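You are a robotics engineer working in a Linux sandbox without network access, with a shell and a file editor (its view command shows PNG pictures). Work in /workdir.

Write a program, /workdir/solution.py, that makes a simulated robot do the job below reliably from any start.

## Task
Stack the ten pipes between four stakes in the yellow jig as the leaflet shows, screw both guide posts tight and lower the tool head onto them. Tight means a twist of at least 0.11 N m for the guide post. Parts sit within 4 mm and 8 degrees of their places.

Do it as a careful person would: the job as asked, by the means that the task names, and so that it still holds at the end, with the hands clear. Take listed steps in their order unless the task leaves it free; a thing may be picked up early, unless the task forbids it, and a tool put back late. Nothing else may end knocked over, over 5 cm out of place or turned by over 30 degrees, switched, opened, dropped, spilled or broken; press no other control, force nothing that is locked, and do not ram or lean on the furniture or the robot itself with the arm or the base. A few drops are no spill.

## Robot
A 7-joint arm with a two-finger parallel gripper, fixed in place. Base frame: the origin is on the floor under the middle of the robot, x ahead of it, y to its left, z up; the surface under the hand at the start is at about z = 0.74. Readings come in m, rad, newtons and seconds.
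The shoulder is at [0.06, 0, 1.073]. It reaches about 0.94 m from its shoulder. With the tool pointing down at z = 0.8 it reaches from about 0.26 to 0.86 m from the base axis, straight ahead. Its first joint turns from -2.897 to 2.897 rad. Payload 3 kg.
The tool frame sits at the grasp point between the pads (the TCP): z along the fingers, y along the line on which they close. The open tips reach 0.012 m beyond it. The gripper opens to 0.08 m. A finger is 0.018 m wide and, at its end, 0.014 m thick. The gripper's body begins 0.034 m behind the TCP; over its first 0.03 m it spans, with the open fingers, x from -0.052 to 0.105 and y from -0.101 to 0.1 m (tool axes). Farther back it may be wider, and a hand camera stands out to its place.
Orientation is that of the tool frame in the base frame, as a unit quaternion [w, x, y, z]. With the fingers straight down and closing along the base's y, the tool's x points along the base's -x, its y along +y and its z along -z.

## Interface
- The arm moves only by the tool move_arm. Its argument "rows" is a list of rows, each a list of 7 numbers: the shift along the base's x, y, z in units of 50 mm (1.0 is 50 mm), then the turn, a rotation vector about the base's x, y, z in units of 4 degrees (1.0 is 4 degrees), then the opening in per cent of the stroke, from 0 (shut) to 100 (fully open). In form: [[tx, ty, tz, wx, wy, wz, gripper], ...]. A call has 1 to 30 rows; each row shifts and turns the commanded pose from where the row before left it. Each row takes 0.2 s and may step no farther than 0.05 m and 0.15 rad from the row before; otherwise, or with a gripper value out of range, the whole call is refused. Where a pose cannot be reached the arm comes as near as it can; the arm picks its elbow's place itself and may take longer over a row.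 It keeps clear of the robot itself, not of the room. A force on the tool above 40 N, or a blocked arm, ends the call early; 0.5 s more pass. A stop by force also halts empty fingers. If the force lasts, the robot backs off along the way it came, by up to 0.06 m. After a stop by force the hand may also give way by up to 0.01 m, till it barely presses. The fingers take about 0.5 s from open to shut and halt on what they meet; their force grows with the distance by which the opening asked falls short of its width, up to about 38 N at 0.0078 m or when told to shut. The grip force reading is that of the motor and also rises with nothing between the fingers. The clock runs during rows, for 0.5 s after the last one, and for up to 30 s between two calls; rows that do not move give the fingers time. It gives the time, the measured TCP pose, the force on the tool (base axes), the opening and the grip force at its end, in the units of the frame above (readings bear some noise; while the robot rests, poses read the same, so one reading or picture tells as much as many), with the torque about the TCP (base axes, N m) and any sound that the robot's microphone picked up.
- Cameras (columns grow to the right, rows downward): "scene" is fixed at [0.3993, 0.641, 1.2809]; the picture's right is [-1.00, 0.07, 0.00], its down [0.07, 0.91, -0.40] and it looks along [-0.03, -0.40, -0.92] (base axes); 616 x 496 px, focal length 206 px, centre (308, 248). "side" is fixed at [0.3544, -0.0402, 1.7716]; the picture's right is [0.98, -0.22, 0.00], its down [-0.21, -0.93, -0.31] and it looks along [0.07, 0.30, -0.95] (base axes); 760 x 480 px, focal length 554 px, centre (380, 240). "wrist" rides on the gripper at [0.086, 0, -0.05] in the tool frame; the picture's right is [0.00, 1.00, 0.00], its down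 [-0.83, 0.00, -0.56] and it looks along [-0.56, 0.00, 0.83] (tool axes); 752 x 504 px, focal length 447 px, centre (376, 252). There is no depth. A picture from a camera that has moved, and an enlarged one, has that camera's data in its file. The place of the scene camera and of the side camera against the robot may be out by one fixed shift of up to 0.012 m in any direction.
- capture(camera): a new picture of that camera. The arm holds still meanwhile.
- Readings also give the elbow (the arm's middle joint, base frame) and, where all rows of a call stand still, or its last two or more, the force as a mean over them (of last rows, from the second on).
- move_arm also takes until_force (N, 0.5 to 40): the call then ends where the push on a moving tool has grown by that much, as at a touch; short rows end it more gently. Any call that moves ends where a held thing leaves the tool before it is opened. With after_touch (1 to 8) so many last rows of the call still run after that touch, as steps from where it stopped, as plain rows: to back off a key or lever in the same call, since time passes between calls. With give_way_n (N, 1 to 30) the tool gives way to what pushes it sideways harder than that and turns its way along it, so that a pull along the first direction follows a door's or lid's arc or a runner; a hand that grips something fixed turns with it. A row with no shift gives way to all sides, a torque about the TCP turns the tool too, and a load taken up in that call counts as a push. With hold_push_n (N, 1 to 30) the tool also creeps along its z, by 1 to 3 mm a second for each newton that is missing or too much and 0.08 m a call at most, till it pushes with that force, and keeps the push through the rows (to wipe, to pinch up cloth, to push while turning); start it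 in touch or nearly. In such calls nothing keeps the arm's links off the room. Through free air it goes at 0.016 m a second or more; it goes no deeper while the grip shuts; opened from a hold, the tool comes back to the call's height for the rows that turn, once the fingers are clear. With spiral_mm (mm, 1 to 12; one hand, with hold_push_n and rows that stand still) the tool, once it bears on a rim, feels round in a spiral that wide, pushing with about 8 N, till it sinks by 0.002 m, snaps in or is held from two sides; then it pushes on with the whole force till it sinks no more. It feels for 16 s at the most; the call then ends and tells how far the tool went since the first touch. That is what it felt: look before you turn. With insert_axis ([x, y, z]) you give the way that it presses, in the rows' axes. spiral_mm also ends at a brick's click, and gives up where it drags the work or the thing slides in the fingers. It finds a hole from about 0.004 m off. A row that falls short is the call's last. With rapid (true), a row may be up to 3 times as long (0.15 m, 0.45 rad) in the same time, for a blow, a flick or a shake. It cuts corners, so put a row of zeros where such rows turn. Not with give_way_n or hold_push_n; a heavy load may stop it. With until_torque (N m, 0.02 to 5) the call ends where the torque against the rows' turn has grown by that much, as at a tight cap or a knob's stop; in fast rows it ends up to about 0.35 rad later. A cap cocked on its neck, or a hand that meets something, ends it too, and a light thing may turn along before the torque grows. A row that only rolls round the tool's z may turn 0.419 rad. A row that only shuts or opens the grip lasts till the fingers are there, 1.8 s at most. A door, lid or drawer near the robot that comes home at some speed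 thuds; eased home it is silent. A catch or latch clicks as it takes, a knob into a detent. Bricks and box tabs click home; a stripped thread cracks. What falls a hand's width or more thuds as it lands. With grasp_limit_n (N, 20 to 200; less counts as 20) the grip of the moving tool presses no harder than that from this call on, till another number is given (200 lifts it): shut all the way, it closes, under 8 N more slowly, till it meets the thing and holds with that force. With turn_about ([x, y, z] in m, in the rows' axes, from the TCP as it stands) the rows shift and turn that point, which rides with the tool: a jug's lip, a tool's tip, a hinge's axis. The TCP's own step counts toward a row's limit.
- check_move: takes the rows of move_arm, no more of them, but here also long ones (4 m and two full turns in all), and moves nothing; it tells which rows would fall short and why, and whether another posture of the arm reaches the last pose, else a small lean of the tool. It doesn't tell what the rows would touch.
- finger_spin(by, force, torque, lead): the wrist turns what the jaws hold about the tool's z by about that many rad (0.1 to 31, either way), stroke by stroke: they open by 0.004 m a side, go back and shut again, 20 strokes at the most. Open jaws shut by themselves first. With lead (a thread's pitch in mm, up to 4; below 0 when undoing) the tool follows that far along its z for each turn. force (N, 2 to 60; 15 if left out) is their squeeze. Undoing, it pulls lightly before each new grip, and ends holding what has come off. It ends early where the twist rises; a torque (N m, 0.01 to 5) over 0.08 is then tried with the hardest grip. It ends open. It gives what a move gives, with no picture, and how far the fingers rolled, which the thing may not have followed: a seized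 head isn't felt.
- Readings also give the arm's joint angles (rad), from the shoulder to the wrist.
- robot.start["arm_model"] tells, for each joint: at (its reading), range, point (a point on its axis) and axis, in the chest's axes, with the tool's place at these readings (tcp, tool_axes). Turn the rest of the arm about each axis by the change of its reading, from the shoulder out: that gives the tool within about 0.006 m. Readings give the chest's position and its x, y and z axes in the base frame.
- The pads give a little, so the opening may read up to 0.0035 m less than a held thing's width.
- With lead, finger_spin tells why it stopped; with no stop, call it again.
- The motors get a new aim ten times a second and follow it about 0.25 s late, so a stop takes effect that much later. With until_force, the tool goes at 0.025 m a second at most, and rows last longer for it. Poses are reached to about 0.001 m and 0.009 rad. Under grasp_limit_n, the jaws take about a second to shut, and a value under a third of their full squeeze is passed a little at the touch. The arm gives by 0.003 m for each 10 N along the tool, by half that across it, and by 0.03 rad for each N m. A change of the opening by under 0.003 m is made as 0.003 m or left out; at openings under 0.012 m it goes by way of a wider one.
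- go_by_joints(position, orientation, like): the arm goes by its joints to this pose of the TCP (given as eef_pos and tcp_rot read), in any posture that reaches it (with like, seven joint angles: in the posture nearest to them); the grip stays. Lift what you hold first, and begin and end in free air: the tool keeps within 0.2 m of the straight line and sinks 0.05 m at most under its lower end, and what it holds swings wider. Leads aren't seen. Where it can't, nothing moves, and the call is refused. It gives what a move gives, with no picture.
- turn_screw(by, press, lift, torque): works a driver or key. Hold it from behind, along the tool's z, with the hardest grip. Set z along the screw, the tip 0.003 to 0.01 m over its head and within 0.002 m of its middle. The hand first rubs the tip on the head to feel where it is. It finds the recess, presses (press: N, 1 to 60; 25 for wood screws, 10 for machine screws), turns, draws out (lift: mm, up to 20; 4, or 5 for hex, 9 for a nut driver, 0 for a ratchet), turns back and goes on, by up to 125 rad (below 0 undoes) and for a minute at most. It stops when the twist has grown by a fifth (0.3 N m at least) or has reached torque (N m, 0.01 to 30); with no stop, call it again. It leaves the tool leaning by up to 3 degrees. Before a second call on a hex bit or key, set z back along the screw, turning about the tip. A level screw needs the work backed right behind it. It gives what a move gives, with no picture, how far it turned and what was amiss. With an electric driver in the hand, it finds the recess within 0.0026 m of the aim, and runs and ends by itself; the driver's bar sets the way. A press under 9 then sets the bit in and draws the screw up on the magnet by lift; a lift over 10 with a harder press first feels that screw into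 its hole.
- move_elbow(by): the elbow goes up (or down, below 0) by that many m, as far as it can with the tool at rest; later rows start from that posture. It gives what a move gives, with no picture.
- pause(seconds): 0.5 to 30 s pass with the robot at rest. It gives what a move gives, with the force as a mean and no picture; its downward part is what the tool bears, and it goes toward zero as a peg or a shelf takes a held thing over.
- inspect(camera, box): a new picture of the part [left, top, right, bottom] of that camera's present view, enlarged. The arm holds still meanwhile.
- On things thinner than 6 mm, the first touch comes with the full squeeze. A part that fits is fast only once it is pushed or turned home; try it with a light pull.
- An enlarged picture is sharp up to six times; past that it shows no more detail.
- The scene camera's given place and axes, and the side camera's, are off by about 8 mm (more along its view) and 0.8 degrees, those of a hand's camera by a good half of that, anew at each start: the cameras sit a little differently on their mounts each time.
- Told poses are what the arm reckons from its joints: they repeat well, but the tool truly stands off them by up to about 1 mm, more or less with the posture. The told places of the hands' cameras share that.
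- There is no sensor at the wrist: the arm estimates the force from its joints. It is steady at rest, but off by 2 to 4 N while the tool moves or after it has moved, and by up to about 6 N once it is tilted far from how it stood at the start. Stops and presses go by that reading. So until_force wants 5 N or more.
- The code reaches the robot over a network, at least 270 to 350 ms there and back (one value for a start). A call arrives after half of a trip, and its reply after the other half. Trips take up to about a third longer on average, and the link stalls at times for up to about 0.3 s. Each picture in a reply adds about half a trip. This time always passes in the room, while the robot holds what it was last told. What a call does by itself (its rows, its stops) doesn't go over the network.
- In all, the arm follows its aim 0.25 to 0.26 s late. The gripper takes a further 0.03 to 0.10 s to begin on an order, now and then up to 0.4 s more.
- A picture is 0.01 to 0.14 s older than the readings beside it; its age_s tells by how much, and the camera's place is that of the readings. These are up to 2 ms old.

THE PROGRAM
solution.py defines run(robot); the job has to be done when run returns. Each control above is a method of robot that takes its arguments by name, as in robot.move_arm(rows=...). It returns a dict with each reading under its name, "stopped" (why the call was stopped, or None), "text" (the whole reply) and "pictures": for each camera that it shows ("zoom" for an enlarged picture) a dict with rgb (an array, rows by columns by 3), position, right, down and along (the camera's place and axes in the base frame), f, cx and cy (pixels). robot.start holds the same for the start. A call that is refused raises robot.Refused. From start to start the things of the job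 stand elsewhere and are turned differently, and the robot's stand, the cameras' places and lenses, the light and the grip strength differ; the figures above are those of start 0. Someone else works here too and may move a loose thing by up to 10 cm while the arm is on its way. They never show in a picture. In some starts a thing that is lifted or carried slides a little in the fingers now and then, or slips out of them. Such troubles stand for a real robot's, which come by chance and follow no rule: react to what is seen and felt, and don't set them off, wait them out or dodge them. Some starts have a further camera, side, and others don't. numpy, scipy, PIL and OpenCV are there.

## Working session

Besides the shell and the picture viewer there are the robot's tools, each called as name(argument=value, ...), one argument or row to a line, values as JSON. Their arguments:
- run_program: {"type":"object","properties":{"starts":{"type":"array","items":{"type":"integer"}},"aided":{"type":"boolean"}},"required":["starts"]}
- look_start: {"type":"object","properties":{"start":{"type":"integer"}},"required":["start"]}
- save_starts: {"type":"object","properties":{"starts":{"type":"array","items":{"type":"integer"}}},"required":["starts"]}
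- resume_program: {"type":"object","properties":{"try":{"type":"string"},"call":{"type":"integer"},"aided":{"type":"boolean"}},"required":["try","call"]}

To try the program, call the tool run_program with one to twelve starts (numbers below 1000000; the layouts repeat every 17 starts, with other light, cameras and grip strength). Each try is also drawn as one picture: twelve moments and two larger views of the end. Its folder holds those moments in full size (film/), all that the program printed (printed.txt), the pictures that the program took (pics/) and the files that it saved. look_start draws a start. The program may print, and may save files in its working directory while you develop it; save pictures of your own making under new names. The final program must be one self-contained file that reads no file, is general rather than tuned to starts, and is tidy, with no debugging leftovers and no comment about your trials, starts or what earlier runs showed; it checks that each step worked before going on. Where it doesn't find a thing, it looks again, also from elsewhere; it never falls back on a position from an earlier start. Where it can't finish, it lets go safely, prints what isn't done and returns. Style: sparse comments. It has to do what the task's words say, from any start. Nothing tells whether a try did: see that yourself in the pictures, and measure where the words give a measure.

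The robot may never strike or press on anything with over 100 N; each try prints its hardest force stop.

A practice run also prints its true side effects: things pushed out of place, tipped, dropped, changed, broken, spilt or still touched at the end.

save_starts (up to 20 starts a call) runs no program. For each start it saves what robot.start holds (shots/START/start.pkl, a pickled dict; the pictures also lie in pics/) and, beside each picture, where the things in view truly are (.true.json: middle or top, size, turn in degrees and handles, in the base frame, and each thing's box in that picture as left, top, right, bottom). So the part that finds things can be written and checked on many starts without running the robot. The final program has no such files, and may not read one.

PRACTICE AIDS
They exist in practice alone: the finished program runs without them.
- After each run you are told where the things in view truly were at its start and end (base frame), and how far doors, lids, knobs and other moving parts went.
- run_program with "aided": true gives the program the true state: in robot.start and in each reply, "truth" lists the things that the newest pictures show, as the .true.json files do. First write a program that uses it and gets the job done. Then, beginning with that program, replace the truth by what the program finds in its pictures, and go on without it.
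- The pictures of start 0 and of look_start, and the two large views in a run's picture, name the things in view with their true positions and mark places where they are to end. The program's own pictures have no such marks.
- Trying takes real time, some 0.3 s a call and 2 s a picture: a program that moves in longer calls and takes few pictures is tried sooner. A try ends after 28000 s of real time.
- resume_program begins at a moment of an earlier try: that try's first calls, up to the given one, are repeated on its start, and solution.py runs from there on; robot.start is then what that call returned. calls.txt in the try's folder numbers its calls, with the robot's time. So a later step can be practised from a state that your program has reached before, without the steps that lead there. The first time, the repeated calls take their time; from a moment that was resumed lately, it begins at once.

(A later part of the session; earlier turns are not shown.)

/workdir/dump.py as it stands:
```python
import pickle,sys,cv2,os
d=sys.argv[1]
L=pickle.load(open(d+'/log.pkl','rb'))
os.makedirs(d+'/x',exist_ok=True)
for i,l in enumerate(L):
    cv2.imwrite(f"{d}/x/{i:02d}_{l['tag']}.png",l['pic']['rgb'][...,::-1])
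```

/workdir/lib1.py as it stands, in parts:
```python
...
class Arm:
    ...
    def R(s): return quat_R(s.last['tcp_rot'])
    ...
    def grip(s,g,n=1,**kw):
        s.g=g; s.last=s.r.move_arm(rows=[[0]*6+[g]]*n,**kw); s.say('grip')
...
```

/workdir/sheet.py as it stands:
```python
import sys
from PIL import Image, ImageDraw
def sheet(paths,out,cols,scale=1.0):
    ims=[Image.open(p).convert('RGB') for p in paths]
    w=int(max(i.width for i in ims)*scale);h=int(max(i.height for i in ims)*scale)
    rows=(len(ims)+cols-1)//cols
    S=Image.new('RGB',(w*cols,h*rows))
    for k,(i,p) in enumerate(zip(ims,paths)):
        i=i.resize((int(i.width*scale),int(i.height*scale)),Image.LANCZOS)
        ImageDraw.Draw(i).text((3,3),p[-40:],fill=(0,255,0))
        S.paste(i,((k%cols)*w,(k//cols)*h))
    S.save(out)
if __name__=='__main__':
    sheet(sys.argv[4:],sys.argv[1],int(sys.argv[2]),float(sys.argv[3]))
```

run_program(
  starts=[12],
  aided=true,
)

```text
start 12: the program ran to its end; ended at 564 s after 225 calls; force stops 0; side effects: none; picture: runs/005_start12/film.png
truly, at the start (base frame, m): short pipe middle [0.31, 0.52, 0.771], turned 45.0 degrees; short pipe middle [0.68, 0.15, 0.771], turned 45.0 degrees; short pipe middle [0.353, 0.568, 0.771], turned 45.0 degrees; short pipe middle [0.722, 0.199, 0.771], turned 45.0 degrees; short pipe middle [0.395, 0.616, 0.771], turned 45.0 degrees; short pipe middle [0.768, 0.243, 0.771], turned 45.0 degrees; short pipe middle [0.443, 0.659, 0.771], turned 45.0 degrees; short pipe middle [0.811, 0.291, 0.771], turned 45.0 degrees; short pipe middle [0.486, 0.707, 0.771], turned 45.0 degrees; short pipe middle [0.863, 0.329, 0.771], turned 45.0 degrees; blue stake middle [0.242, 0.652,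 0.783], turned -45.0 degrees; blue stake middle [0.281, 0.691, 0.783], turned -45.0 degrees; blue stake middle [0.32, 0.73, 0.783], turned -45.0 degrees; blue stake middle [0.359, 0.769, 0.783], turned -45.0 degrees; red tool head middle [0.515, 0.333, 0.783], turned 176.0 degrees; guide post middle [0.834, 0.113, 0.854], turned -45.0 degrees
truly, at the end (base frame, m): short pipe middle [0.624, 0.387, 0.79], turned -45.0 degrees; short pipe middle [0.583, 0.427, 0.818], turned 135.0 degrees; short pipe middle [0.597, 0.413, 0.791], turned -45.0 degrees; short pipe middle [0.555, 0.454, 0.818], turned 135.0 degrees; short pipe middle [0.57, 0.442, 0.79], turned -45.0 degrees; short pipe middle [0.597, 0.413, 0.845], turned 135.0 degrees; short pipe middle [0.542, 0.468, 0.79], turned -45.0 degrees; short pipe middle [0.57, 0.441, 0.845], turned 135.0 degrees; short pipe middle [0.612, 0.401, 0.818], turned -45.0 degrees; short pipe middle [0.584, 0.427, 0.873], turned 135.0 degrees; blue stake middle [0.674, 0.401, 0.789], turned -44.0 degrees; blue stake middle [0.556, 0.518, 0.789], turned -45.0 degrees; blue stake middle [0.61, 0.337, 0.789], turned -45.0 degrees; blue stake middle [0.493, 0.455, 0.789], turned -45.0 degrees; red tool head middle [0.583, 0.428, 0.94], turned 135.0 degrees; guide post middle [0.496, 0.515, 0.862], turned -45.0 degrees
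r [-0.5 -0.9 -0.1] [-0.2 -0.  -0. ] 409.3 F [0.1, 0.4, -1.2] w 0.0355 0.0  
 go z 0.9209 span 0.703 err [-0.3 -0.2 -1.1] [-0.4  0.1 -0.1] 411.1 F [0.1, -0.9, 0.4] w 0.0355 0.1  
grip 412.4 F [0.0, -0.6, 1.0] w 0.0156 43.3  
 go z 0.9501 span 0.548 err [ 0.2 -0.5  0.5] [-0.1 -0.   0.1] 415.6 F [-0.8, -0.2, -4.2] w 0.0156 42.9  
 go z 0.9495 span 0.548 err [-0.1 -0.9 -0.1] [-0.4  0.1 -0.1] 417.2 F [-1.1, 0.5, -4.9] w 0.0156 42.8  
 go z 0.9339 span 0.547 err [-0.4  0.   5.3] [ 0.1 -0.1  0. ] 419.0 F [-2.2, -0.4, -2.6] w 0.0156 43.3 stopped in row 1: the force on the tool changed by as much as was asked; the commanded pose now lies on the row's line, as far along as the tool got 
grip 420.2 F [-1.2, -0.7, -1.0] w 0.0355 0.0  
 go z 0.9367 span 0.615 err [ 0.3 -0.2  0.8] [0.  0.  0.1] 422.2 F [0.2, 0.2, 0.4] w 0.0355 0.1  
spin z 0.9316 483.2 F [-1.0, 2.2, 0.4] w 0.0258 0.0  
['chest axes: [[1.0, 0.0, 0.0], [0.0, 1.0, 0.0], [0.0, 0.0, 1.0]]', 'fingers rolled: 17.453', 'strokes: 7']
spin z 0.9318 536.8 F [-1.6, 0.5, -0.1] w 0.0255 0.1 the twist at the wrist rose to the torque asked for 
['fingers rolled: 4.677', 'strokes: 6', 'stopped: the twist at the wrist rose to the torque asked for']
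 go z 1.0219 span 0.631 err [ 0.4 -0.4  0.1] [0. 0. 0.] 538.7 F [-1.4, 2.0, -0.8] w 0.0364 0.1  
 go z 1.0215 span 0.631 err [ 0.3 -0.3 -0.3] [ 0.1 -0.1 -0.2] 542.6 F [-1.3, 0.9, 0.4] w 0.0364 0.1  
 go z 1.0294 span 0.468 err [ 0.1 -0.1 -0.6] [-0.2 -0.2  0. ] 545.1 F [0.1, -0.1, 0.0] w 0.0364 0.1  
 go z 0.8832 span 0.434 err [0.5 0.4 0.2] [-0.3  0.   0.1] 547.2 F [-2.1, -0.2, 1.0] w 0.0795 0.1  
head [0.474 0.318 0.   ] 0.0 [0.474 0.318 0.   ] 0.0
 go z 0.8131 span 0.437 err [0.2 0.  0.1] [-0.1 -0.   0.1] 549.1 F [-2.4, 0.7, 0.7] w 0.0795 0.0  
grip 550.9 F [-1.9, -0.2, -0.9] w 0.0598 43.3  
 go z 1.0065 span 0.604 err [-0.1 -0.6 -0.5] [0.2 0.2 0.1] 554.1 F [-1.5, 0.4, -5.3] w 0.0598 43.1  
 go z 1.0069 span 0.604 err [ 0.  -0.6 -0.1] [0.2 0.2 0.1] 555.7 F [-1.4, 0.5, -5.3] w 0.0598 43.0  
 go z 0.9694 span 0.595 err [0.  0.3 7.4] [-0.1 -0.1  0. ] 558.5 F [-2.0, 1.5, -3.1] w 0.0598 42.3 stopped in row 2: the force on the tool changed by as much as was asked; the commanded pose now lies on the row's line, as far along as the tool got 
grip 559.7 F [-1.2, 0.7, 1.5] w 0.08 0.1  
 go z 1.0666 span 0.621 err [-0.8 -0.5 -0.4] [0.1 0.  0.1] 561.2 F [-1.8, 0.4, 0.5] w 0.08 0.0  
view go z 1.0519 span 0.402 err [-1.1  0.5 -0.7] [-0.  -0.2 -0.2] 563.8 F [-1.2, 0.4, -1.4] w 0.08 0.0
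```

View /workdir/runs/005_start12/film.png

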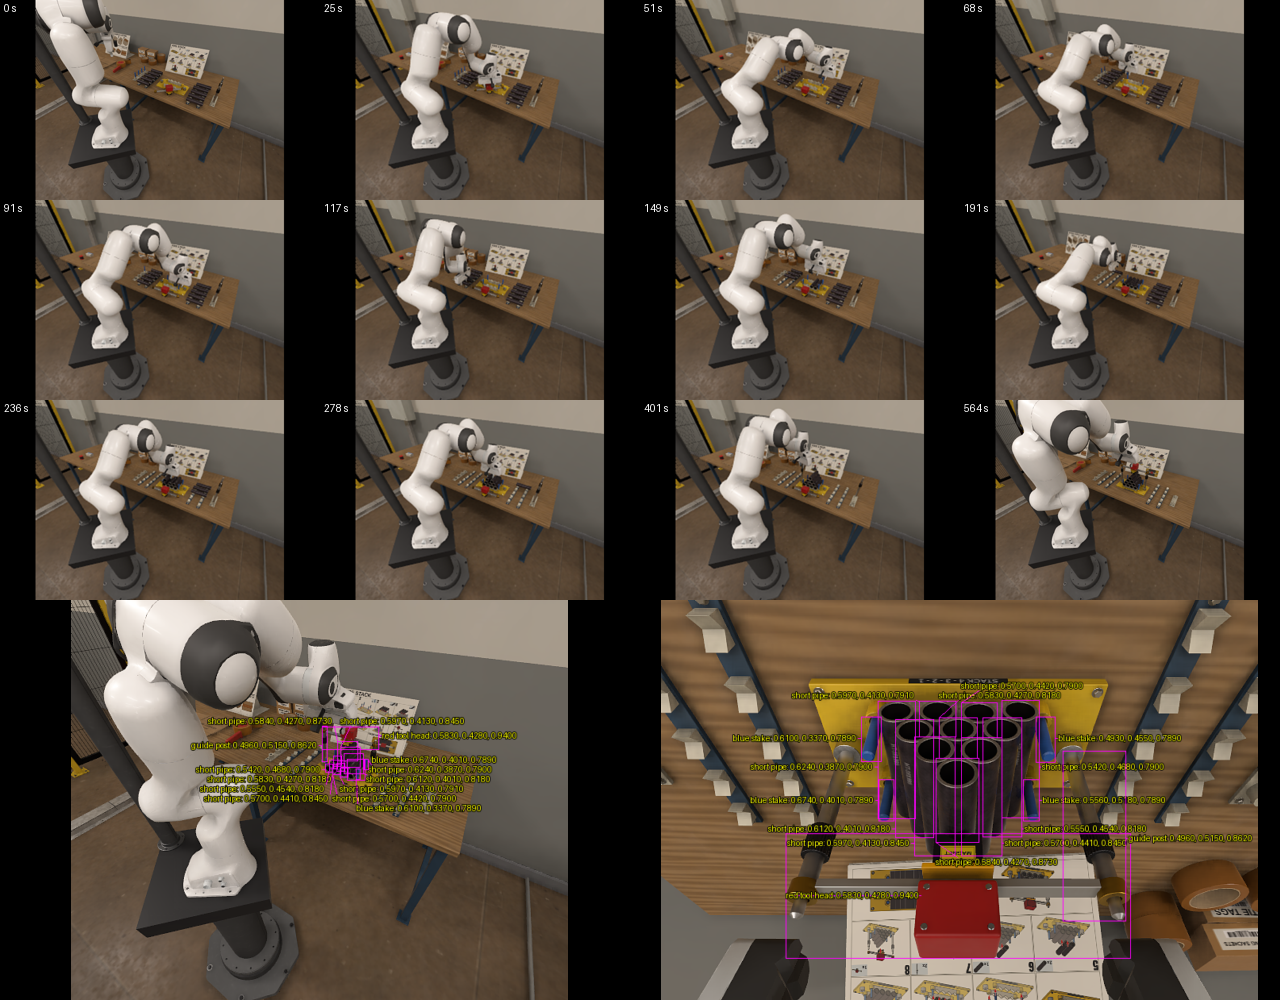

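```bash
cd /workdir; sed 's/the force on the tool changed.*//' runs/005_start12/printed.txt | cut -c1-150 | grep -v '^grip' | head -130; ls -la --time-style=full-iso runs/005_start12 solution.py
```

```text
 go z 1.1194 span 0.550 err [ 0.  -0.6 -0.6] [-0.1  0.2  0.3] 3.1 F [-1.7, 1.9, 0.3] w 0.08 0.0  
view go z 1.0052 span 0.597 err [-0.3 -0.  -0.7] [-0.1 -0.1 -0.2] 6.7 F [-1.5, 0.6, 0.1] w 0.08 0.0  
view go z 0.9751 span 0.703 err [-0.7 -0.8  0.6] [ 0.  -0.1 -0.1] 10.2 F [-2.0, 0.1, 0.5] w 0.08 0.1  
view go z 1.0051 span 0.602 err [-0.3 -0.  -0.8] [0.  0.  0.1] 13.8 F [-1.6, -1.1, -2.3] w 0.08 0.1  
view go z 0.9490 span 0.477 err [ 0.5 -0.8 -1.1] [-0.1  0.  -0.3] 17.3 F [-0.9, -0.2, 0.0] w 0.08 0.1  
 go z 0.8791 span 0.476 err [ 0.3 -0.2 -0.9] [-0.3 -0.2  0. ] 19.9 F [-1.7, 0.5, 0.6] w 0.08 0.1  
 go z 0.8127 span 0.479 err [ 0.6 -0.4 -0.3] [-0.1  0.1 -0.2] 21.7 F [-1.4, -1.3, 0.6] w 0.08 0.0  
 go z 0.8291 span 0.477 err [ 0.4 -0.1 -0.9] [-0.1  0.1 -0.2] 24.6 F [-1.1, -0.2, -5.3] w 0.06 42.8  
 go z 0.8295 span 0.435 err [-0.1 -0.6 -0.5] [ 0.2 -0.2  0.4] 27.1 F [-1.6, 0.9, -5.4] w 0.06 43.0  
 go z 0.8124 span 0.437 err [-0.3 -0.4  2.4] [ 0.1 -0.1  0. ] 29.1 F [-0.7, 0.6, -5.2] w 0.0598 42.4 stopped in row 1: 
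 go z 0.9498 span 0.442 err [-0.5  0.  -0.2] [-0.1  0.3 -0.1] 32.0 F [0.9, -0.2, -0.8] w 0.08 0.0  
view go z 1.0991 span 0.682 err [-0.2  1.   0.2] [0.2 0.  0.1] 34.6 F [-0.9, 1.1, 0.6] w 0.08 0.1  
view go z 1.0990 span 0.625 err [0.6 0.9 0.1] [-0.2 -0.1 -0. ] 39.2 F [0.0, -0.5, 1.1] w 0.08 0.0  
STAKE -0.0825 0
 go z 0.8471 span 0.589 err [-0.1  1.1  0.1] [-0.   0.1 -0.3] 41.9 F [-1.7, 0.8, 0.8] w 0.0318 0.0  
 go z 0.8062 span 0.592 err [-0.2  0.8 -0.8] [-0.2  0.2 -0.2] 43.6 F [-0.6, -0.7, 1.5] w 0.0318 0.0  
 go z 0.8434 span 0.645 err [0.3 0.5 0.4] [-0.1 -0.  -0.2] 49.3 F [-0.4, -0.6, -2.2] w 0.0112 43.4  
 go z 0.8430 span 0.645 err [-0.1  0.5 -0. ] [-0.   0.1  0.3] 50.9 F [-0.9, 0.6, 0.1] w 0.0112 42.7  
 go z 0.8124 span 0.647 err [0.3 0.6 3.4] [-0.2  0.2  0.3] 53.1 F [-3.5, -0.1, 5.9] w 0.0112 43.3  
 go z 0.9116 span 0.647 err [-0.1  0.3 -1.4] [-0.2  0.2  0.3] 56.7 F [-2.0, -1.6, -0.6] w 0.0323 0.0  
STAKE -0.0275 0
 go z 0.8462 span 0.638 err [-0.2  0.1 -0.8] [-0.1 -0.   0. ] 61.0 F [-0.8, 0.0, 1.5] w 0.0323 0.1  
 go z 0.8065 span 0.640 err [ 0.1  0.2 -0.5] [0. 0. 0.] 62.7 F [-2.4, 0.0, 0.5] w 0.0323 0.0  
 go z 0.8420 span 0.630 err [-0.1 -0.4 -1. ] [-0.1 -0.   0. ] 67.7 F [-0.9, -0.2, -0.7] w 0.0112 43.0  
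 go z 0.8422 span 0.630 err [-0.2 -0.2 -0.8] [-0.1 -0.   0. ] 69.3 F [-0.9, -0.1, -0.5] w 0.0112 43.1  
 go z 0.8123 span 0.632 err [ 0.1 -0.3  3.3] [0. 0. 0.] 71.9 F [1.0, 0.5, 1.2] w 0.0112 43.5 stopped in row 1: 
 go z 0.9132 span 0.631 err [-0.2  0.7  0.2] [0. 0. 0.] 74.7 F [-1.4, 1.0, 0.8] w 0.0323 0.0  
STAKE 0.0275 0
 go z 0.8474 span 0.687 err [-0.3  0.7  0.4] [-0.   0.1  0. ] 78.2 F [-1.5, 0.9, -0.9] w 0.0323 0.0  
 go z 0.8070 span 0.689 err [0.2 0.8 0. ] [-0.1 -0.   0. ] 79.9 F [-1.2, -0.2, 0.6] w 0.0323 0.1  
 go z 0.8434 span 0.557 err [-0.7  0.4  0.4] [ 0.   0.  -0.2] 85.6 F [-1.5, 1.0, 0.0] w 0.0112 43.0  
 go z 0.8432 span 0.557 err [-0.8  0.5  0.2] [ 0.   0.  -0.2] 87.2 F [-0.8, 0.8, 0.0] w 0.0112 42.9  
 go z 0.8130 span 0.560 err [0.2 0.1 4. ] [ 0.   0.  -0.2] 89.7 F [-0.5, -0.6, 1.1] w 0.0112 43.3 stopped in row 1: 
 go z 0.9124 span 0.559 err [-0.7 -0.2 -0.6] [0.  0.  0.2] 92.7 F [-1.5, 0.5, 1.4] w 0.0323 0.1  
STAKE 0.0825 11
 go z 0.8471 span 0.703 err [-0.4  0.4  0.1] [ 0.1 -0.1  0.1] 97.0 F [-2.6, 0.2, 1.1] w 0.0323 0.1  
 go z 0.8069 span 0.706 err [-0.2  0.2 -0.1] [ 0.  -0.   0.1] 99.0 F [-1.7, -0.6, -0.3] w 0.0323 0.0  
 go z 0.8428 span 0.503 err [ 0.1 -0.1 -0.2] [ 0.2 -0.2  0.1] 103.8 F [-0.5, -0.5, 0.3] w 0.0112 43.0  
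 go z 0.8423 span 0.503 err [-0.4 -0.2 -0.7] [ 0.  -0.   0.2] 105.3 F [-0.7, 0.2, 0.2] w 0.0112 43.1  
 go z 0.8125 span 0.507 err [0.1 0.4 3.5] [ 0.  -0.   0.2] 107.8 F [-2.0, 0.5, 0.1] w 0.0112 43.1 stopped in row 1: 
 go z 0.9128 span 0.502 err [-0.4 -0.1 -0.2] [-0.2 -0.2 -0.2] 110.5 F [-0.3, -0.6, -1.2] w 0.0323 0.2  
PIPE -0.259 -0.128 0 0.0
 go z 0.8256 span 0.491 err [-0.3  0.7 -0.4] [-0.1  0.  -0. ] 114.8 F [-1.6, 1.2, -0.3] w 0.0464 0.0  
 go z 0.7761 span 0.497 err [-0.   0.6  0.1] [-0.1  0.  -0. ] 116.5 F [-0.2, 0.1, 1.8] w 0.0464 0.1  
 go z 0.8097 span 0.598 err [-0.7 -0.2  0.2] [-0.   0.1  0.2] 122.1 F [-1.1, 1.3, -3.7] w 0.033 42.7  
 go z 0.7952 span 0.601 err [0.5 0.6 4.7] [-0.1 -0.   0.2] 124.5 F [-1.5, 0.4, -1.5] w 0.033 43.0 stopped in row 1: 
 go z 0.8251 span 0.598 err [-1.5 -0.2 -0.1] [-0.1  0.1 -0.3] 127.9 F [-0.6, 0.9, 0.9] w 0.0379 0.0  
 go z 0.8841 span 0.596 err [-1.2 -0.3 -0.4] [-0.1  0.1 -0.3] 129.1 F [-2.5, 1.1, -0.6] w 0.0379 0.0  
PIPE -0.262 -0.064 0 0.0
 go z 0.8274 span 0.552 err [-0.9  0.2  1.4] [-0.1  0.1 -0. ] 133.6 F [-1.0, 0.1, 1.1] w 0.046 0.1  
 go z 0.7767 span 0.558 err [-0.1  0.   0.7] [-0.1  0.1 -0. ] 135.6 F [-1.5, 0.1, 0.9] w 0.046 0.1  
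 go z 0.8172 span 0.590 err [-0.9 -0.1  0.4] [ 0.  -0.1  0.3] 141.2 F [-2.1, 0.7, -4.1] w 0.0331 43.5  
 go z 0.8038 span 0.592 err [-0.5 -0.4  6. ] [ 0.  -0.1 -0.2] 143.6 F [-2.3, 1.0, -2.2] w 0.0331 43.0 stopped in row 1: 
 go z 0.8343 span 0.589 err [-0.4  0.4  0.5] [ 0.  -0.1 -0.2] 147.1 F [-0.9, 1.5, 0.7] w 0.0381 0.1  
 go z 0.8919 span 0.589 err [-0.2  0.   0.1] [0.1 0.  0.3] 148.5 F [-1.9, -0.2, 0.8] w 0.0381 0.1  
PIPE -0.2665 0 0 0.0
 go z 0.8267 span 0.614 err [-0.3  0.3  0.7] [-0.2 -0.2 -0. ] 152.8 F [0.2, 1.0, 0.8] w 0.046 0.1  
 go z 0.7755 span 0.620 err [ 1.  -0.4 -0.5] [-0.2 -0.2 -0. ] 154.5 F [-0.8, 0.8, 0.3] w 0.046 0.1  
 go z 0.8161 span 0.587 err [ 1.3 -0.5 -0.7] [0.1 0.1 0.4] 160.0 F [-1.5, 0.3, -3.1] w 0.033 42.4  
 go z 0.8019 span 0.589 err [ 0.6 -1.   4.1] [ 0.1  0.1 -0.1] 162.3 F [-1.2, -0.6, -1.0] w 0.033 43.2 stopped in row 1: 
 go z 0.8326 span 0.586 err [-0.4  0.1  0.7] [ 0.2  0.2 -0.1] 166.1 F [-1.5, 1.1, 1.1] w 0.0379 0.1  
 go z 0.8923 span 0.586 err [ 0.4 -0.   0.5] [ 0.2  0.2 -0.1] 167.3 F [-0.4, 0.9, -1.1] w 0.0379 0.0  
PIPE -0.263 0.064 0 0.0
 go z 0.8260 span 0.675 err [-0.7  0.2  0. ] [ 0.1 -0.   0.2] 171.7 F [-1.3, 0.5, 1.9] w 0.0459 0.0  
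 go z 0.7760 span 0.680 err [0.  0.9 0. ] [0.  0.1 0.2] 173.5 F [-1.5, 0.0, 2.0] w 0.0459 0.1  
 go z 0.8179 span 0.594 err [ 0.3 -0.1  0.4] [-0.2  0.   0.3] 178.9 F [0.1, -0.1, -2.5] w 0.0329 42.9  
 go z 0.8020 span 0.595 err [ 0.1 -0.1 -0.5] [ 0.   0.2 -0. ] 180.9 F [0.9, 0.4, -3.0] w 0.0329 43.0  
 go z 0.8293 span 0.594 err [-0.4  0.1  0.2] [ 0.   0.2 -0. ] 184.1 F [0.1, -0.3, 0.3] w 0.0379 0.0  
 go z 0.8927 span 0.585 err [-0.4  0.4  0.2] [-0.   0.1  0.3] 185.9 F [-0.4, 0.8, -1.0] w 0.0379 0.0  
PIPE -0.2665 0.128 15 0.25881904510252074
 go z 0.8238 span 0.678 err [ 0.7  0.6 -0.3] [ 0.3 -0.1 -0.1] 190.3 F [-1.6, 0.8, 0.8] w 0.0459 0.0  
 go z 0.7754 span 0.697 err [-0.   0.  -0.4] [ 0.1 -0.1 -0.1] 192.0 F [-1.5, 0.2, -0.2] w 0.0459 0.0  
 go z 0.8366 span 0.593 err [ 0.9  0.6 -0.5] [-0.1 -0.   0.3] 198.0 F [-1.5, 0.3, -4.8] w 0.033 42.7  
 go z 0.8220 span 0.594 err [1.1 0.6 3.9] [-0.1 -0.  -0.1] 200.3 F [-1.9, 1.4, -1.9] w 0.033 42.8 stopped in row 1: 
 go z 0.8521 span 0.594 err [-0.3  0.1  0.1] [-0.1 -0.  -0.1] 203.8 F [-1.5, 0.0, -0.2] w 0.0379 0.1  
 go z 0.9115 span 0.594 err [-0.7 -0.7 -0.6] [-0.   0.1 -0.1] 205.0 F [-0.8, 1.4, -0.3] w 0.0379 0.2  
PIPE 0.2655 -0.128 0 0.0
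 go z 0.8263 span 0.551 err [-0.2 -0.1  0.3] [ 0.2 -0.2 -0. ] 209.3 F [-2.1, 0.3, 2.0] w 0.046 0.0  
 go z 0.7757 span 0.557 err [-0.6 -0.5 -0.3] [ 0.2 -0.2  0.1] 211.0 F [-2.6, 0.9, 0.6] w 0.046 0.0  
 go z 0.8426 span 0.587 err [-0.8  0.1  0.2] [ 0.3 -0.1 -0.2] 217.0 F [-0.5, -0.2, -4.7] w 0.033 42.8  
 go z 0.8280 span 0.588 err [-0.5  0.1  4.6] [ 0.3 -0.   0.2] 219.4 F [0.2, -0.1, -2.5] w 0.033 42.8 stopped in row 1: 
 go z 0.8579 span 0.586 err [ 0.   0.  -0.1] [-0.1 -0.  -0.1] 222.9 F [-1.6, 0.1, -1.1] w 0.0379 0.0  
 go z 0.9179 span 0.589 err [-0.4 -0.3  0.5] [-0.1 -0.  -0.1] 224.1 F [-0.9, 0.6, 0.4] w 0.0379 0.1  
PIPE 0.26 -0.064 0 0.0
 go z 0.8249 span 0.604 err [ 0.5 -0.1 -1.1] [ 0.2  0.2 -0.2] 228.4 F [-1.1, 0.8, -0.2] w 0.046 0.1  
 go z 0.7761 span 0.609 err [ 0.8 -0.5  0.1] [ 0.2  0.2 -0.2] 230.2 F [-0.7, 1.3, 1.4] w 0.046 0.0  
 go z 0.8422 span 0.585 err [-0.1  1.2 -0.2] [-0.1 -0.1 -0.3] 235.7 F [-1.1, 0.1, -2.6] w 0.0329 43.3  
 go z 0.8269 span 0.586 err [ 0.6 -0.   3.5] [-0.1 -0.   0.2] 238.1 F [-1.7, -0.7, -1.6] w 0.0329 43.1 stopped in row 1: 
 go z 0.8575 span 0.585 err [-0.2  0.8  0.6] [-0.1 -0.  -0.3] 241.8 F [-1.8, 0.1, 0.3] w 0.0379 0.0  
 go z 0.9169 span 0.587 err [ 0.1 -0.6 -0.5] [-0.1 -0.  -0.3] 243.2 F [-1.8, -1.3, -0.8] w 0.0379 0.0  
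PIPE 0.261 0 0 0.0
 go z 0.8272 span 0.661 err [ 0.6 -0.4  1.2] [0.  0.1 0.1] 247.8 F [-1.0, 0.3, -0.1] w 0.0459 0.2  
 go z 0.7765 span 0.666 err [1.  0.1 0.5] [0.  0.1 0.1] 249.6 F [-0.8, -0.6, -0.1] w 0.0459 0.1  
 go z 0.8657 span 0.590 err [ 0.9 -0.7  1. ] [ 0.2  0.2 -0.3] 255.3 F [-1.3, 1.0, -2.7] w 0.033 43.3  
 go z 0.8498 span 0.590 err [ 0.2 -0.4  4.1] [0.1 0.1 0.1] 257.7 F [-1.4, 0.6, -2.5] w 0.033 43.2 stopped in row 1: 
 go z 0.8800 span 0.590 err [ 0.2 -0.2  0.2] [-0.1 -0.1  0.1] 261.2 F [-0.9, 0.6, -2.0] w 0.0379 0.0  
 go z 0.9389 span 0.594 err [ 0.3 -0.3 -0.8] [-0.1 -0.1  0.1] 262.5 F [-2.4, 1.1, 0.5] w 0.0379 0.2  
PIPE 0.2578 0.064 4 0.0697564737441253
 go z 0.8266 span 0.702 err [ 0.7 -0.1  0.7] [-0.2  0.1 -0.1] 267.1 F [-0.2, -0.1, 0.4] w 0.046 0.0  
 go z 0.7761 span 0.710 err [ 0.7 -0.5  0.1] [-0.1  0.1 -0.1] 269.0 F [-1.3, 0.7, -0.4] w 0.046 0.0  
 go z 0.8704 span 0.585 err [-0.1 -0.3  0.4] [ 0.  -0.1 -0.2] 275.2 F [-0.9, 1.2, -4.2] w 0.033 43.0  
 go z 0.8553 span 0.585 err [0.6 0.2 4.3] [ 0.2 -0.2 -0.3] 277.5 F [0.8, -0.8, -2.0] w 0.033 42.6 stopped in row 1: 
 go z 0.8852 span 0.586 err [-0.6 -0.3 -0.1] [ 0.  -0.1  0.2] 281.0 F [-0.2, 0.4, -1.5] w 0.0379 0.2  
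 go z 0.9446 span 0.590 err [-0.9 -0.2 -0.4] [-0.1  0.2  0.2] 282.2 F [-1.7, 0.7, -1.3] w 0.0379 0.0  
PIPE 0.267 0.128 30 0.4999999999999999
 go z 0.8187 span 0.679 err [-0.2 -1.1  0. ] [-0.   0.3  0.3] 287.1 F [-0.4, -0.6, -0.4] w 0.046 0.0  
 go z 0.7760 span 0.710 err [-0.5 -0.8  0.6] [0.  0.2 0.2] 288.9 F [-0.8, -1.6, -0.5] w 0.046 0.1  
 go z 0.8924 span 0.588 err [-0.4  0.   0.1] [ 0.1  0.1 -0.1] 294.8 F [-0.3, 0.7, -1.7] w 0.0333 42.7  
 go z 0.8777 span 0.588 err [ 0.2 -0.4  4.4] [ 0.1  0.1 -0.1] 297.2 F [0.2, -0.8, -3.6] w 0.0333 43.5 stopped in row 1: 
 go z 0.9079 span 0.589 err [-0.7 -0.4  0.2] [-0.2  0.2 -0.1] 300.7 F [-1.7, 0.1, -0.7] w 0.0382 0.0  
 go z 0.9672 span 0.596 err [-0.6  0.2 -0.1] [ 0.1  0.1 -0.1] 301.9 F [-1.1, 1.3, -0.3] w 0.0382 0.1  
POST -0.045 0
 go z 0.9817 span 0.704 err [-1.1 -0.5 -0.3] [-0.2 -0.2  0.1] 306.5 F [-1.0, 0.0, 0.3] w 0.0352 0.0  
 go z 0.9224 span 0.696 err [-0.7 -0.2  0.4] [-0.2 -0.2  0.1] 308.2 F [-0.9, 0.7, 0.4] w 0.0352 0.0  
 go z 0.9501 span 0.593 err [-0.7  1.   0.5] [0.  0.  0.3] 314.6 F [-0.9, 1.1, -2.4] w 0.0156 42.8  
 go z 0.9499 span 0.593 err [-0.7  0.8  0.3] [-0.1  0.1  0.2] 316.2 F [-2.0, 1.2, -3.4] w 0.0156 42.6  
 go z 0.9354 span 0.590 err [-0.6 -0.1  6.8] [-0.1  0.1  0.2] 317.9 F [-1.6, 0.7, -3.3] w 0.0156 43.2 stopped in row 1: 
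spin z 0.9316 377.2 F [-0.2, 0.7, -1.0] w 0.0258 0.0  
['chest axes: [[1.0, 0.0, 0.0], [0.0, 1.0, 0.0], [0.0, 0.0, 1.0]]', 'fingers rolled: 17.279', 'strokes: 7']
spin z 0.9314 400.9 F [-1.5, 0.3, -1.0] w 0.0255 0.1 the twist at the wrist rose to the torque asked for 
['fingers rolled: 1.536', 'strokes: 3', 'stopped: the twist at the wrist rose to the torque asked for']
 go z 1.0212 span 0.608 err [-0.1 -0.3 -0.2] [-0.1  0.1  0. ] 402.9 F [-1.3, 1.1, 0.4] w 0.0355 0.0  
 go z 1.0213 span 0.607 err [ 0.1 -0.1 -0.1] [-0.   0.1  0.4] 404.3 F [-0.5, -0.5, -0.2] w 0.0355 0.1  
POST 0.045 20
 go z 0.9789 span 0.690 err [-0.5 -0.9 -0.1] [-0.2 -0.  -0. ] 409.3 F [0.1, 0.4, -1.2] w 0.0355 0.0  
 go z 0.9209 span 0.703 err [-0.3 -0.2 -1.1] [-0.4  0.1 -0.1] 411.1 F [0.1, -0.9, 0.4] w 0.0355 0.1  
 go z 0.9501 span 0.548 err [ 0.2 -0.5  0.5] [-0.1 -0.   0.1] 415.6 F [-0.8, -0.2, -4.2] w 0.0156 42.9  
 go z 0.9495 span 0.548 err [-0.1 -0.9 -0.1] [-0.4  0.1 -0.1] 417.2 F [-1.1, 0.5, -4.9] w 0.0156 42.8  
 go z 0.9339 span 0.547 err [-0.4  0.   5.3] [ 0.1 -0.1  0. ] 419.0 F [-2.2, -0.4, -2.6] w 0.0156 43.3 stopped in row 1: 
 go z 0.9367 span 0.615 err [ 0.3 -0.2  0.8] [0.  0.  0.1] 422.2 F [0.2, 0.2, 0.4] w 0.0355 0.1  
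-rw-r--r-- 1 agent agent 8041 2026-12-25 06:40:51.066757621 +0000 solution.py

runs/005_start12:
total 74736
drwxr-xr-x 4 agent agent     4096 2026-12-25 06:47:34.235037790 +0000 .
drwxr-xr-x 6 agent agent     4096 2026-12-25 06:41:05.279021384 +0000 ..
-rw-r--r-- 1 agent agent     4499 1970-01-01 00:00:00.000000000 +0000 calls.txt
drwxr-xr-x 2 agent agent     4096 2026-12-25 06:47:34.215037789 +0000 film
-rw-r--r-- 1 agent agent  1241234 1970-01-01 00:00:00.000000000 +0000 film.png
-rw-r--r-- 1 agent agent 75225415 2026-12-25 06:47:19.955037188 +0000 log.pkl
drwxr-xr-x 2 agent agent     4096 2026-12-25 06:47:19.908951482 +0000 pics
-rw-r--r-- 1 agent agent    17329 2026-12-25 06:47:19.072633204 +0000 printed.txt
-rw-r--r-- 1 agent agent     8041 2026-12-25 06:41:05.287591723 +0000 solution.py
```

```bash
cd /workdir; df -h . | tail -1; python3 -c "
import pickle
L=pickle.load(open('runs/005_start12/log.pkl','rb'))
for l in L:
    if l['tag'] in('posttight','postfree','end','postheld'): print(l['tag'],[t for t in l['truth'] if 'pipe' not in t['name'] and 'stake' not in t['name']])
"; grep -n -B3 -A1 finger_spin runs/005_start12/calls.txt; python3 dump.py runs/005_start12; python3 sheet.py v/a.png 4 0.62 runs/005_start12/x/*{postsrc,postheld,postfree,posttight,head*,end}.png
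```

```text
/dev/vda        252G  1.7G   80G   3% /
postheld [{'name': 'red tool head', 'centre': [0.474, 0.318, 0.783], 'size': [0.272, 0.05, 0.087], 'yaw': 135.0, 'tilt': 0, 'foot_top_z': [0.74, 0.827]}, {'name': 'guide post', 'centre': [0.496, 0.516, 0.88], 'size': [0.024, 0.024, 0.199], 'yaw': -45.0, 'tilt': 0, 'foot_top_z': [0.781, 0.98]}]
posttight [{'name': 'red tool head', 'centre': [0.474, 0.318, 0.783], 'size': [0.272, 0.05, 0.087], 'yaw': 135.0, 'tilt': 0, 'foot_top_z': [0.74, 0.827]}, {'name': 'guide post', 'centre': [0.496, 0.515, 0.862], 'size': [0.024, 0.024, 0.199], 'yaw': -45.0, 'tilt': 0, 'foot_top_z': [0.762, 0.961]}]
postheld [{'name': 'red tool head', 'centre': [0.474, 0.318, 0.783], 'size': [0.272, 0.05, 0.087], 'yaw': 135.0, 'tilt': 0, 'foot_top_z': [0.74, 0.827]}, {'name': 'guide post', 'centre': [0.496, 0.515, 0.862], 'size': [0.024, 0.024, 0.199], 'yaw': -45.0, 'tilt': 0, 'foot_top_z': [0.762, 0.961]}]
postfree [{'name': 'red tool head', 'centre': [0.474, 0.318, 0.783], 'size': [0.272, 0.05, 0.087], 'yaw': 135.0, 'tilt': 0, 'foot_top_z': [0.74, 0.827]}, {'name': 'guide post', 'centre': [0.496, 0.515, 0.862], 'size': [0.024, 0.024, 0.199], 'yaw': -45.0, 'tilt': 0, 'foot_top_z': [0.762, 0.961]}]
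postfree [{'name': 'red tool head', 'centre': [0.474, 0.318, 0.783], 'size': [0.272, 0.05, 0.087], 'yaw': 135.0, 'tilt': 0, 'foot_top_z': [0.74, 0.827]}, {'name': 'guide post', 'centre': [0.496, 0.515, 0.862], 'size': [0.024, 0.024, 0.199], 'yaw': -45.0, 'tilt': 0, 'foot_top_z': [0.762, 0.961]}]
posttight [{'name': 'red tool head', 'centre': [0.474, 0.318, 0.783], 'size': [0.272, 0.05, 0.087], 'yaw': 135.0, 'tilt': 0, 'foot_top_z': [0.74, 0.827]}, {'name': 'guide post', 'centre': [0.496, 0.515, 0.862], 'size': [0.024, 0.024, 0.199], 'yaw': -45.0, 'tilt': 0, 'foot_top_z': [0.762, 0.961]}]
end [{'name': 'red tool head', 'centre': [0.583, 0.428, 0.94], 'size': [0.272, 0.05, 0.087], 'yaw': 135.0, 'tilt': 0, 'foot_top_z': [0.896, 0.983]}, {'name': 'guide post', 'centre': [0.496, 0.515, 0.862], 'size': [0.024, 0.024, 0.199], 'yaw': -45.0, 'tilt': 0, 'foot_top_z': [0.762, 0.961]}]
184-184 315.0 s capture
185-185 316.2 s move_arm
186-186 317.9 s move_arm
187:187 377.2 s finger_spin
188:188 400.9 s finger_spin
189-189 401.3 s capture
--
202-202 420.6 s capture
203-203 422.2 s move_arm
204-204 422.6 s capture
205:205 483.2 s finger_spin
206:206 536.8 s finger_spin
207-207 537.1 s capture
```

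View /workdir/v/a.png

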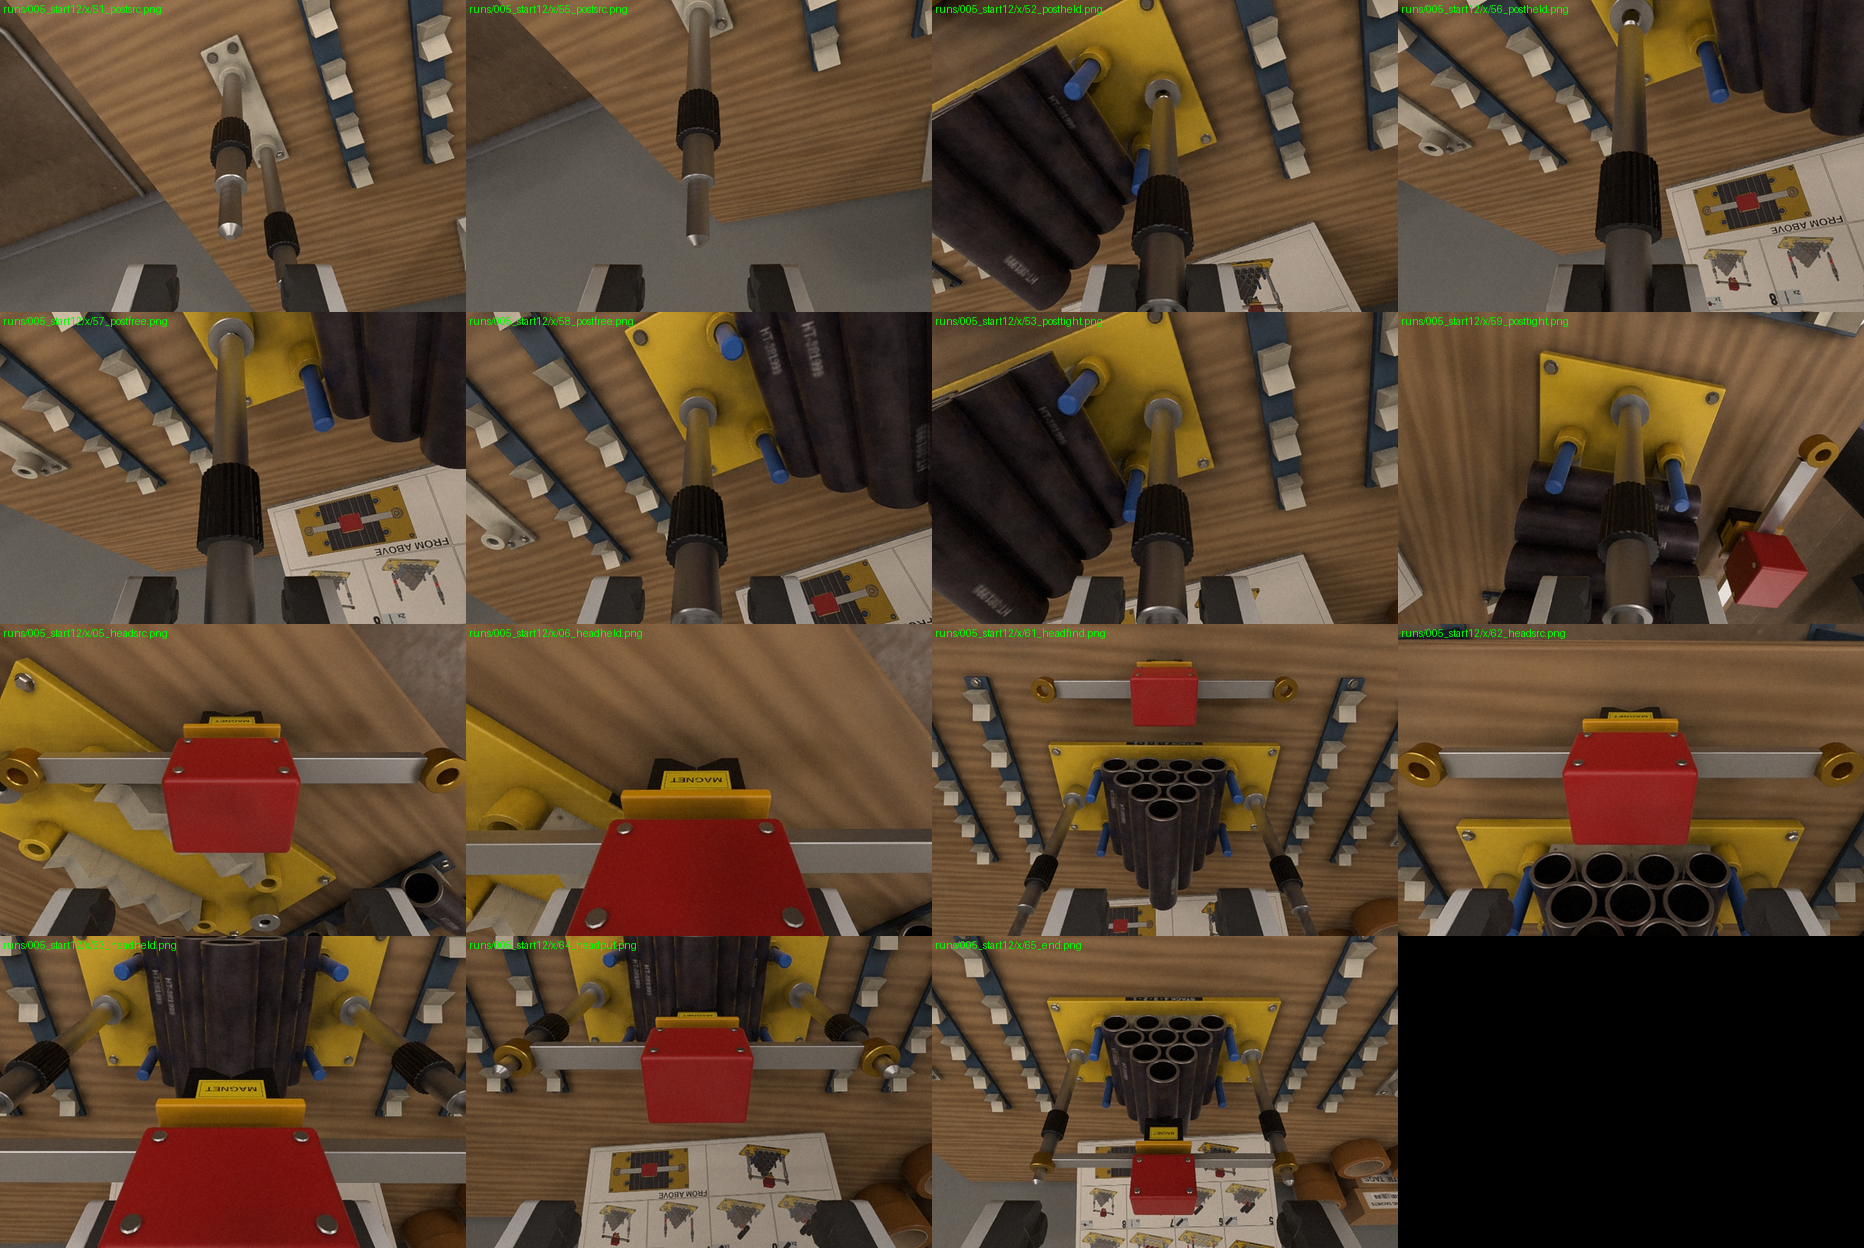

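```bash
cd /workdir; cp solution.py exp_full.py; cat lib1.py > solution.py; cat >> solution.py <<'E'
def run(robot):
    a=Arm(robot,g=0)
    def yaw(): return np.degrees(np.arctan2(-a.R[1,0],-a.R[0,0]))
    def turn(deg,n=1,**kw):
        a.last=robot.move_arm(rows=[[0,0,0,0,0,-deg/4/n,a.g]]*n+[[0]*6+[a.g]]*2,**kw)
        l=a.last; print('turn',deg,'yaw %.1f'%yaw(),'z',l['eef_pos'][2],'T',l['ft_torque'],'F',l['contact_force'],'w',l['width'],l['gripper_force'],l['stopped'],l['text'].split('\n')[-1][:60] if 'chest' not in l['text'].split('\n')[-1] else '')
    for i in range(4): turn(8)
    a.last=robot.finger_spin(by=31,force=20,torque=0.2,lead=1.5); print(a.last['text'])
    if 'rose' not in a.last['text']:
        a.last=robot.finger_spin(by=31,force=20,torque=0.2,lead=1.5); print(a.last['text'])
    a.grip(0); turn(0)
    for i in range(12): turn(-1)
    for i in range(3): turn(-5)
    for i in range(6): turn(4)
    for i in range(14): turn(1)
    for i in range(4): turn(6)
    a.grip(40); turn(0)
    for i in range(3): turn(3)
    for i in range(3): turn(-3)
E
```

```text
(no output)
```

resume_program(
  try="runs/005_start12",
  call=186,
  aided=true,
)

```text
start 12: the program ran to its end; ended at 471 s after 54 calls; force stops 0; side effects: none; picture: runs/006_start12/film.png
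truly, at the start (base frame, m): short pipe middle [0.31, 0.52, 0.771], turned 45.0 degrees; short pipe middle [0.68, 0.15, 0.771], turned 45.0 degrees; short pipe middle [0.353, 0.568, 0.771], turned 45.0 degrees; short pipe middle [0.722, 0.199, 0.771], turned 45.0 degrees; short pipe middle [0.395, 0.616, 0.771], turned 45.0 degrees; short pipe middle [0.768, 0.243, 0.771], turned 45.0 degrees; short pipe middle [0.443, 0.659, 0.771], turned 45.0 degrees; short pipe middle [0.811, 0.291, 0.771], turned 45.0 degrees; short pipe middle [0.486, 0.707, 0.771], turned 45.0 degrees; short pipe middle [0.863, 0.329, 0.771], turned 45.0 degrees; blue stake middle [0.242, 0.652, 0.783], turned -45.0 degrees; blue stake middle [0.281, 0.691, 0.783], turned -45.0 degrees; blue stake middle [0.32, 0.73, 0.783], turned -45.0 degrees; blue stake middle [0.359, 0.769, 0.783], turned -45.0 degrees; red tool head middle [0.515, 0.333, 0.783], turned 176.0 degrees; guide post middle [0.834, 0.113, 0.854], turned -45.0 degrees
truly, at the end (base frame, m): short pipe middle [0.624, 0.387, 0.79], turned -45.0 degrees; short pipe middle [0.583, 0.427, 0.818], turned 135.0 degrees; short pipe middle [0.597, 0.413, 0.791], turned -45.0 degrees; short pipe middle [0.555, 0.454, 0.818], turned 135.0 degrees; short pipe middle [0.57, 0.442, 0.79], turned -45.0 degrees; short pipe middle [0.597, 0.413, 0.845], turned 135.0 degrees; short pipe middle [0.542, 0.468, 0.79], turned -45.0 degrees; short pipe middle [0.57, 0.441, 0.845], turned 135.0 degrees; short pipe middle [0.612, 0.401, 0.818], turned -45.0 degrees; short pipe middle [0.584, 0.427, 0.873], turned 135.0 degrees; blue stake middle [0.674, 0.401, 0.789], turned -44.0 degrees; blue stake middle [0.556, 0.518, 0.789], turned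 -45.0 degrees; blue stake middle [0.61, 0.337, 0.789], turned -45.0 degrees; blue stake middle [0.493, 0.455, 0.789], turned -45.0 degrees; red tool head middle [0.474, 0.318, 0.783], turned 135.0 degrees; guide post middle [0.496, 0.515, 0.862], turned -45.0 degrees
2] w 0.0154 43.1 None 
turn 4 yaw 42.5 z 0.9303 T [-0.07, -0.15, -0.06] F [-0.1, 1.7, 1.4] w 0.0154 42.9 None 
turn 4 yaw 38.4 z 0.9303 T [0.18, -0.15, -0.13] F [-0.5, -0.2, -0.1] w 0.0154 42.5 None 
turn 4 yaw 34.6 z 0.9303 T [0.33, -0.16, -0.03] F [-0.1, -1.7, 0.4] w 0.0154 42.8 None 
turn 1 yaw 33.4 z 0.9303 T [0.24, -0.21, -0.05] F [-0.3, -0.4, 0.6] w 0.0154 43.2 None 
turn 1 yaw 32.8 z 0.9303 T [0.25, -0.33, 0.05] F [-1.7, -0.6, 0.1] w 0.0154 43.4 None 
turn 1 yaw 31.7 z 0.9303 T [0.2, -0.13, 0.18] F [-1.1, -0.2, 0.0] w 0.0154 43.3 None 
turn 1 yaw 30.9 z 0.9303 T [0.33, -0.11, 0.26] F [-1.0, -0.8, -0.6] w 0.0154 42.6 None 
turn 1 yaw 29.9 z 0.9303 T [0.12, -0.06, 0.16] F [-1.2, 0.5, -0.4] w 0.0154 43.3 None 
turn 1 yaw 28.7 z 0.9303 T [0.08, -0.11, 0.32] F [-2.0, 0.4, 0.0] w 0.0156 43.2 None 
turn 1 yaw 27.7 z 0.9303 T [0.02, -0.2, 0.05] F [-1.7, 0.3, 0.9] w 0.0156 43.2 None 
turn 1 yaw 26.5 z 0.9303 T [0.03, -0.1, 0.05] F [-0.9, 0.6, -0.8] w 0.0156 42.8 None 
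turn 1 yaw 25.4 z 0.9303 T [0.11, -0.08, -0.04] F [-0.3, 0.1, -0.2] w 0.0156 42.6 None 
turn 1 yaw 24.8 z 0.9303 T [0.19, -0.15, 0.04] F [-0.7, -0.6, 0.2] w 0.0156 43.0 None 
turn 1 yaw 23.5 z 0.9303 T [0.03, -0.18, 0.0] F [-0.7, 0.6, 1.0] w 0.0158 43.3 None 
turn 1 yaw 22.4 z 0.9303 T [0.12, -0.16, 0.03] F [-0.7, 0.2, -0.1] w 0.0158 42.7 None 
turn 1 yaw 21.5 z 0.9303 T [-0.01, -0.14, 0.05] F [-1.0, 1.3, 1.0] w 0.0158 43.4 None 
turn 1 yaw 20.3 z 0.9303 T [0.13, -0.14, 0.07] F [-0.7, -0.1, 1.4] w 0.0156 43.2 None 
turn 6 yaw 14.4 z 0.9303 T [0.07, -0.04, -0.01] F [-1.7, 0.6, 0.1] w 0.0154 42.2 None 
turn 6 yaw 8.7 z 0.9303 T [0.15, -0.24, 0.14] F [-1.9, -0.1, 0.6] w 0.0154 42.7 None 
turn 6 yaw 2.4 z 0.9303 T [0.16, -0.25, 0.05] F [-1.3, 0.9, 0.0] w 0.0158 43.1 None 
turn 6 yaw -3.6 z 0.9303 T [0.36, -0.23, 0.06] F [-0.7, -1.0, 0.5] w 0.0156 43.1 None 
grip 460.4 F [-1.3, -0.1, 0.3] w 0.0316 0.0  
turn 0 yaw -3.8 z 0.9302 T [0.29, -0.33, -0.07] F [-1.4, 0.0, 0.2] w 0.0316 0.0 None 
turn 3 yaw -6.9 z 0.9302 T [0.28, -0.35, -0.3] F [-2.5, -0.5, 0.6] w 0.0316 0.0 None 
turn 3 yaw -9.5 z 0.9301 T [0.21, -0.33, -0.24] F [-2.5, -0.6, 0.0] w 0.0316 0.0 None 
turn 3 yaw -12.7 z 0.9301 T [0.27, -0.13, -0.22] F [-0.6, -0.3, -0.1] w 0.0316 0.1 None 
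turn -3 yaw -10.0 z 0.93 T [0.15, -0.28, -0.16] F [-1.5, -0.4, 0.5] w 0.0316 0.1 None 
turn -3 yaw -6.8 z 0.93 T [0.16, -0.26, -0.1] F [-0.5, 0.2, -1.5] w 0.0316 0.0 None 
turn -3 yaw -3.9 z 0.93 T [-0.03, -0.34, -0.08] F [-1.6, 1.2, -0.1] w 0.0316 0.1 None
```

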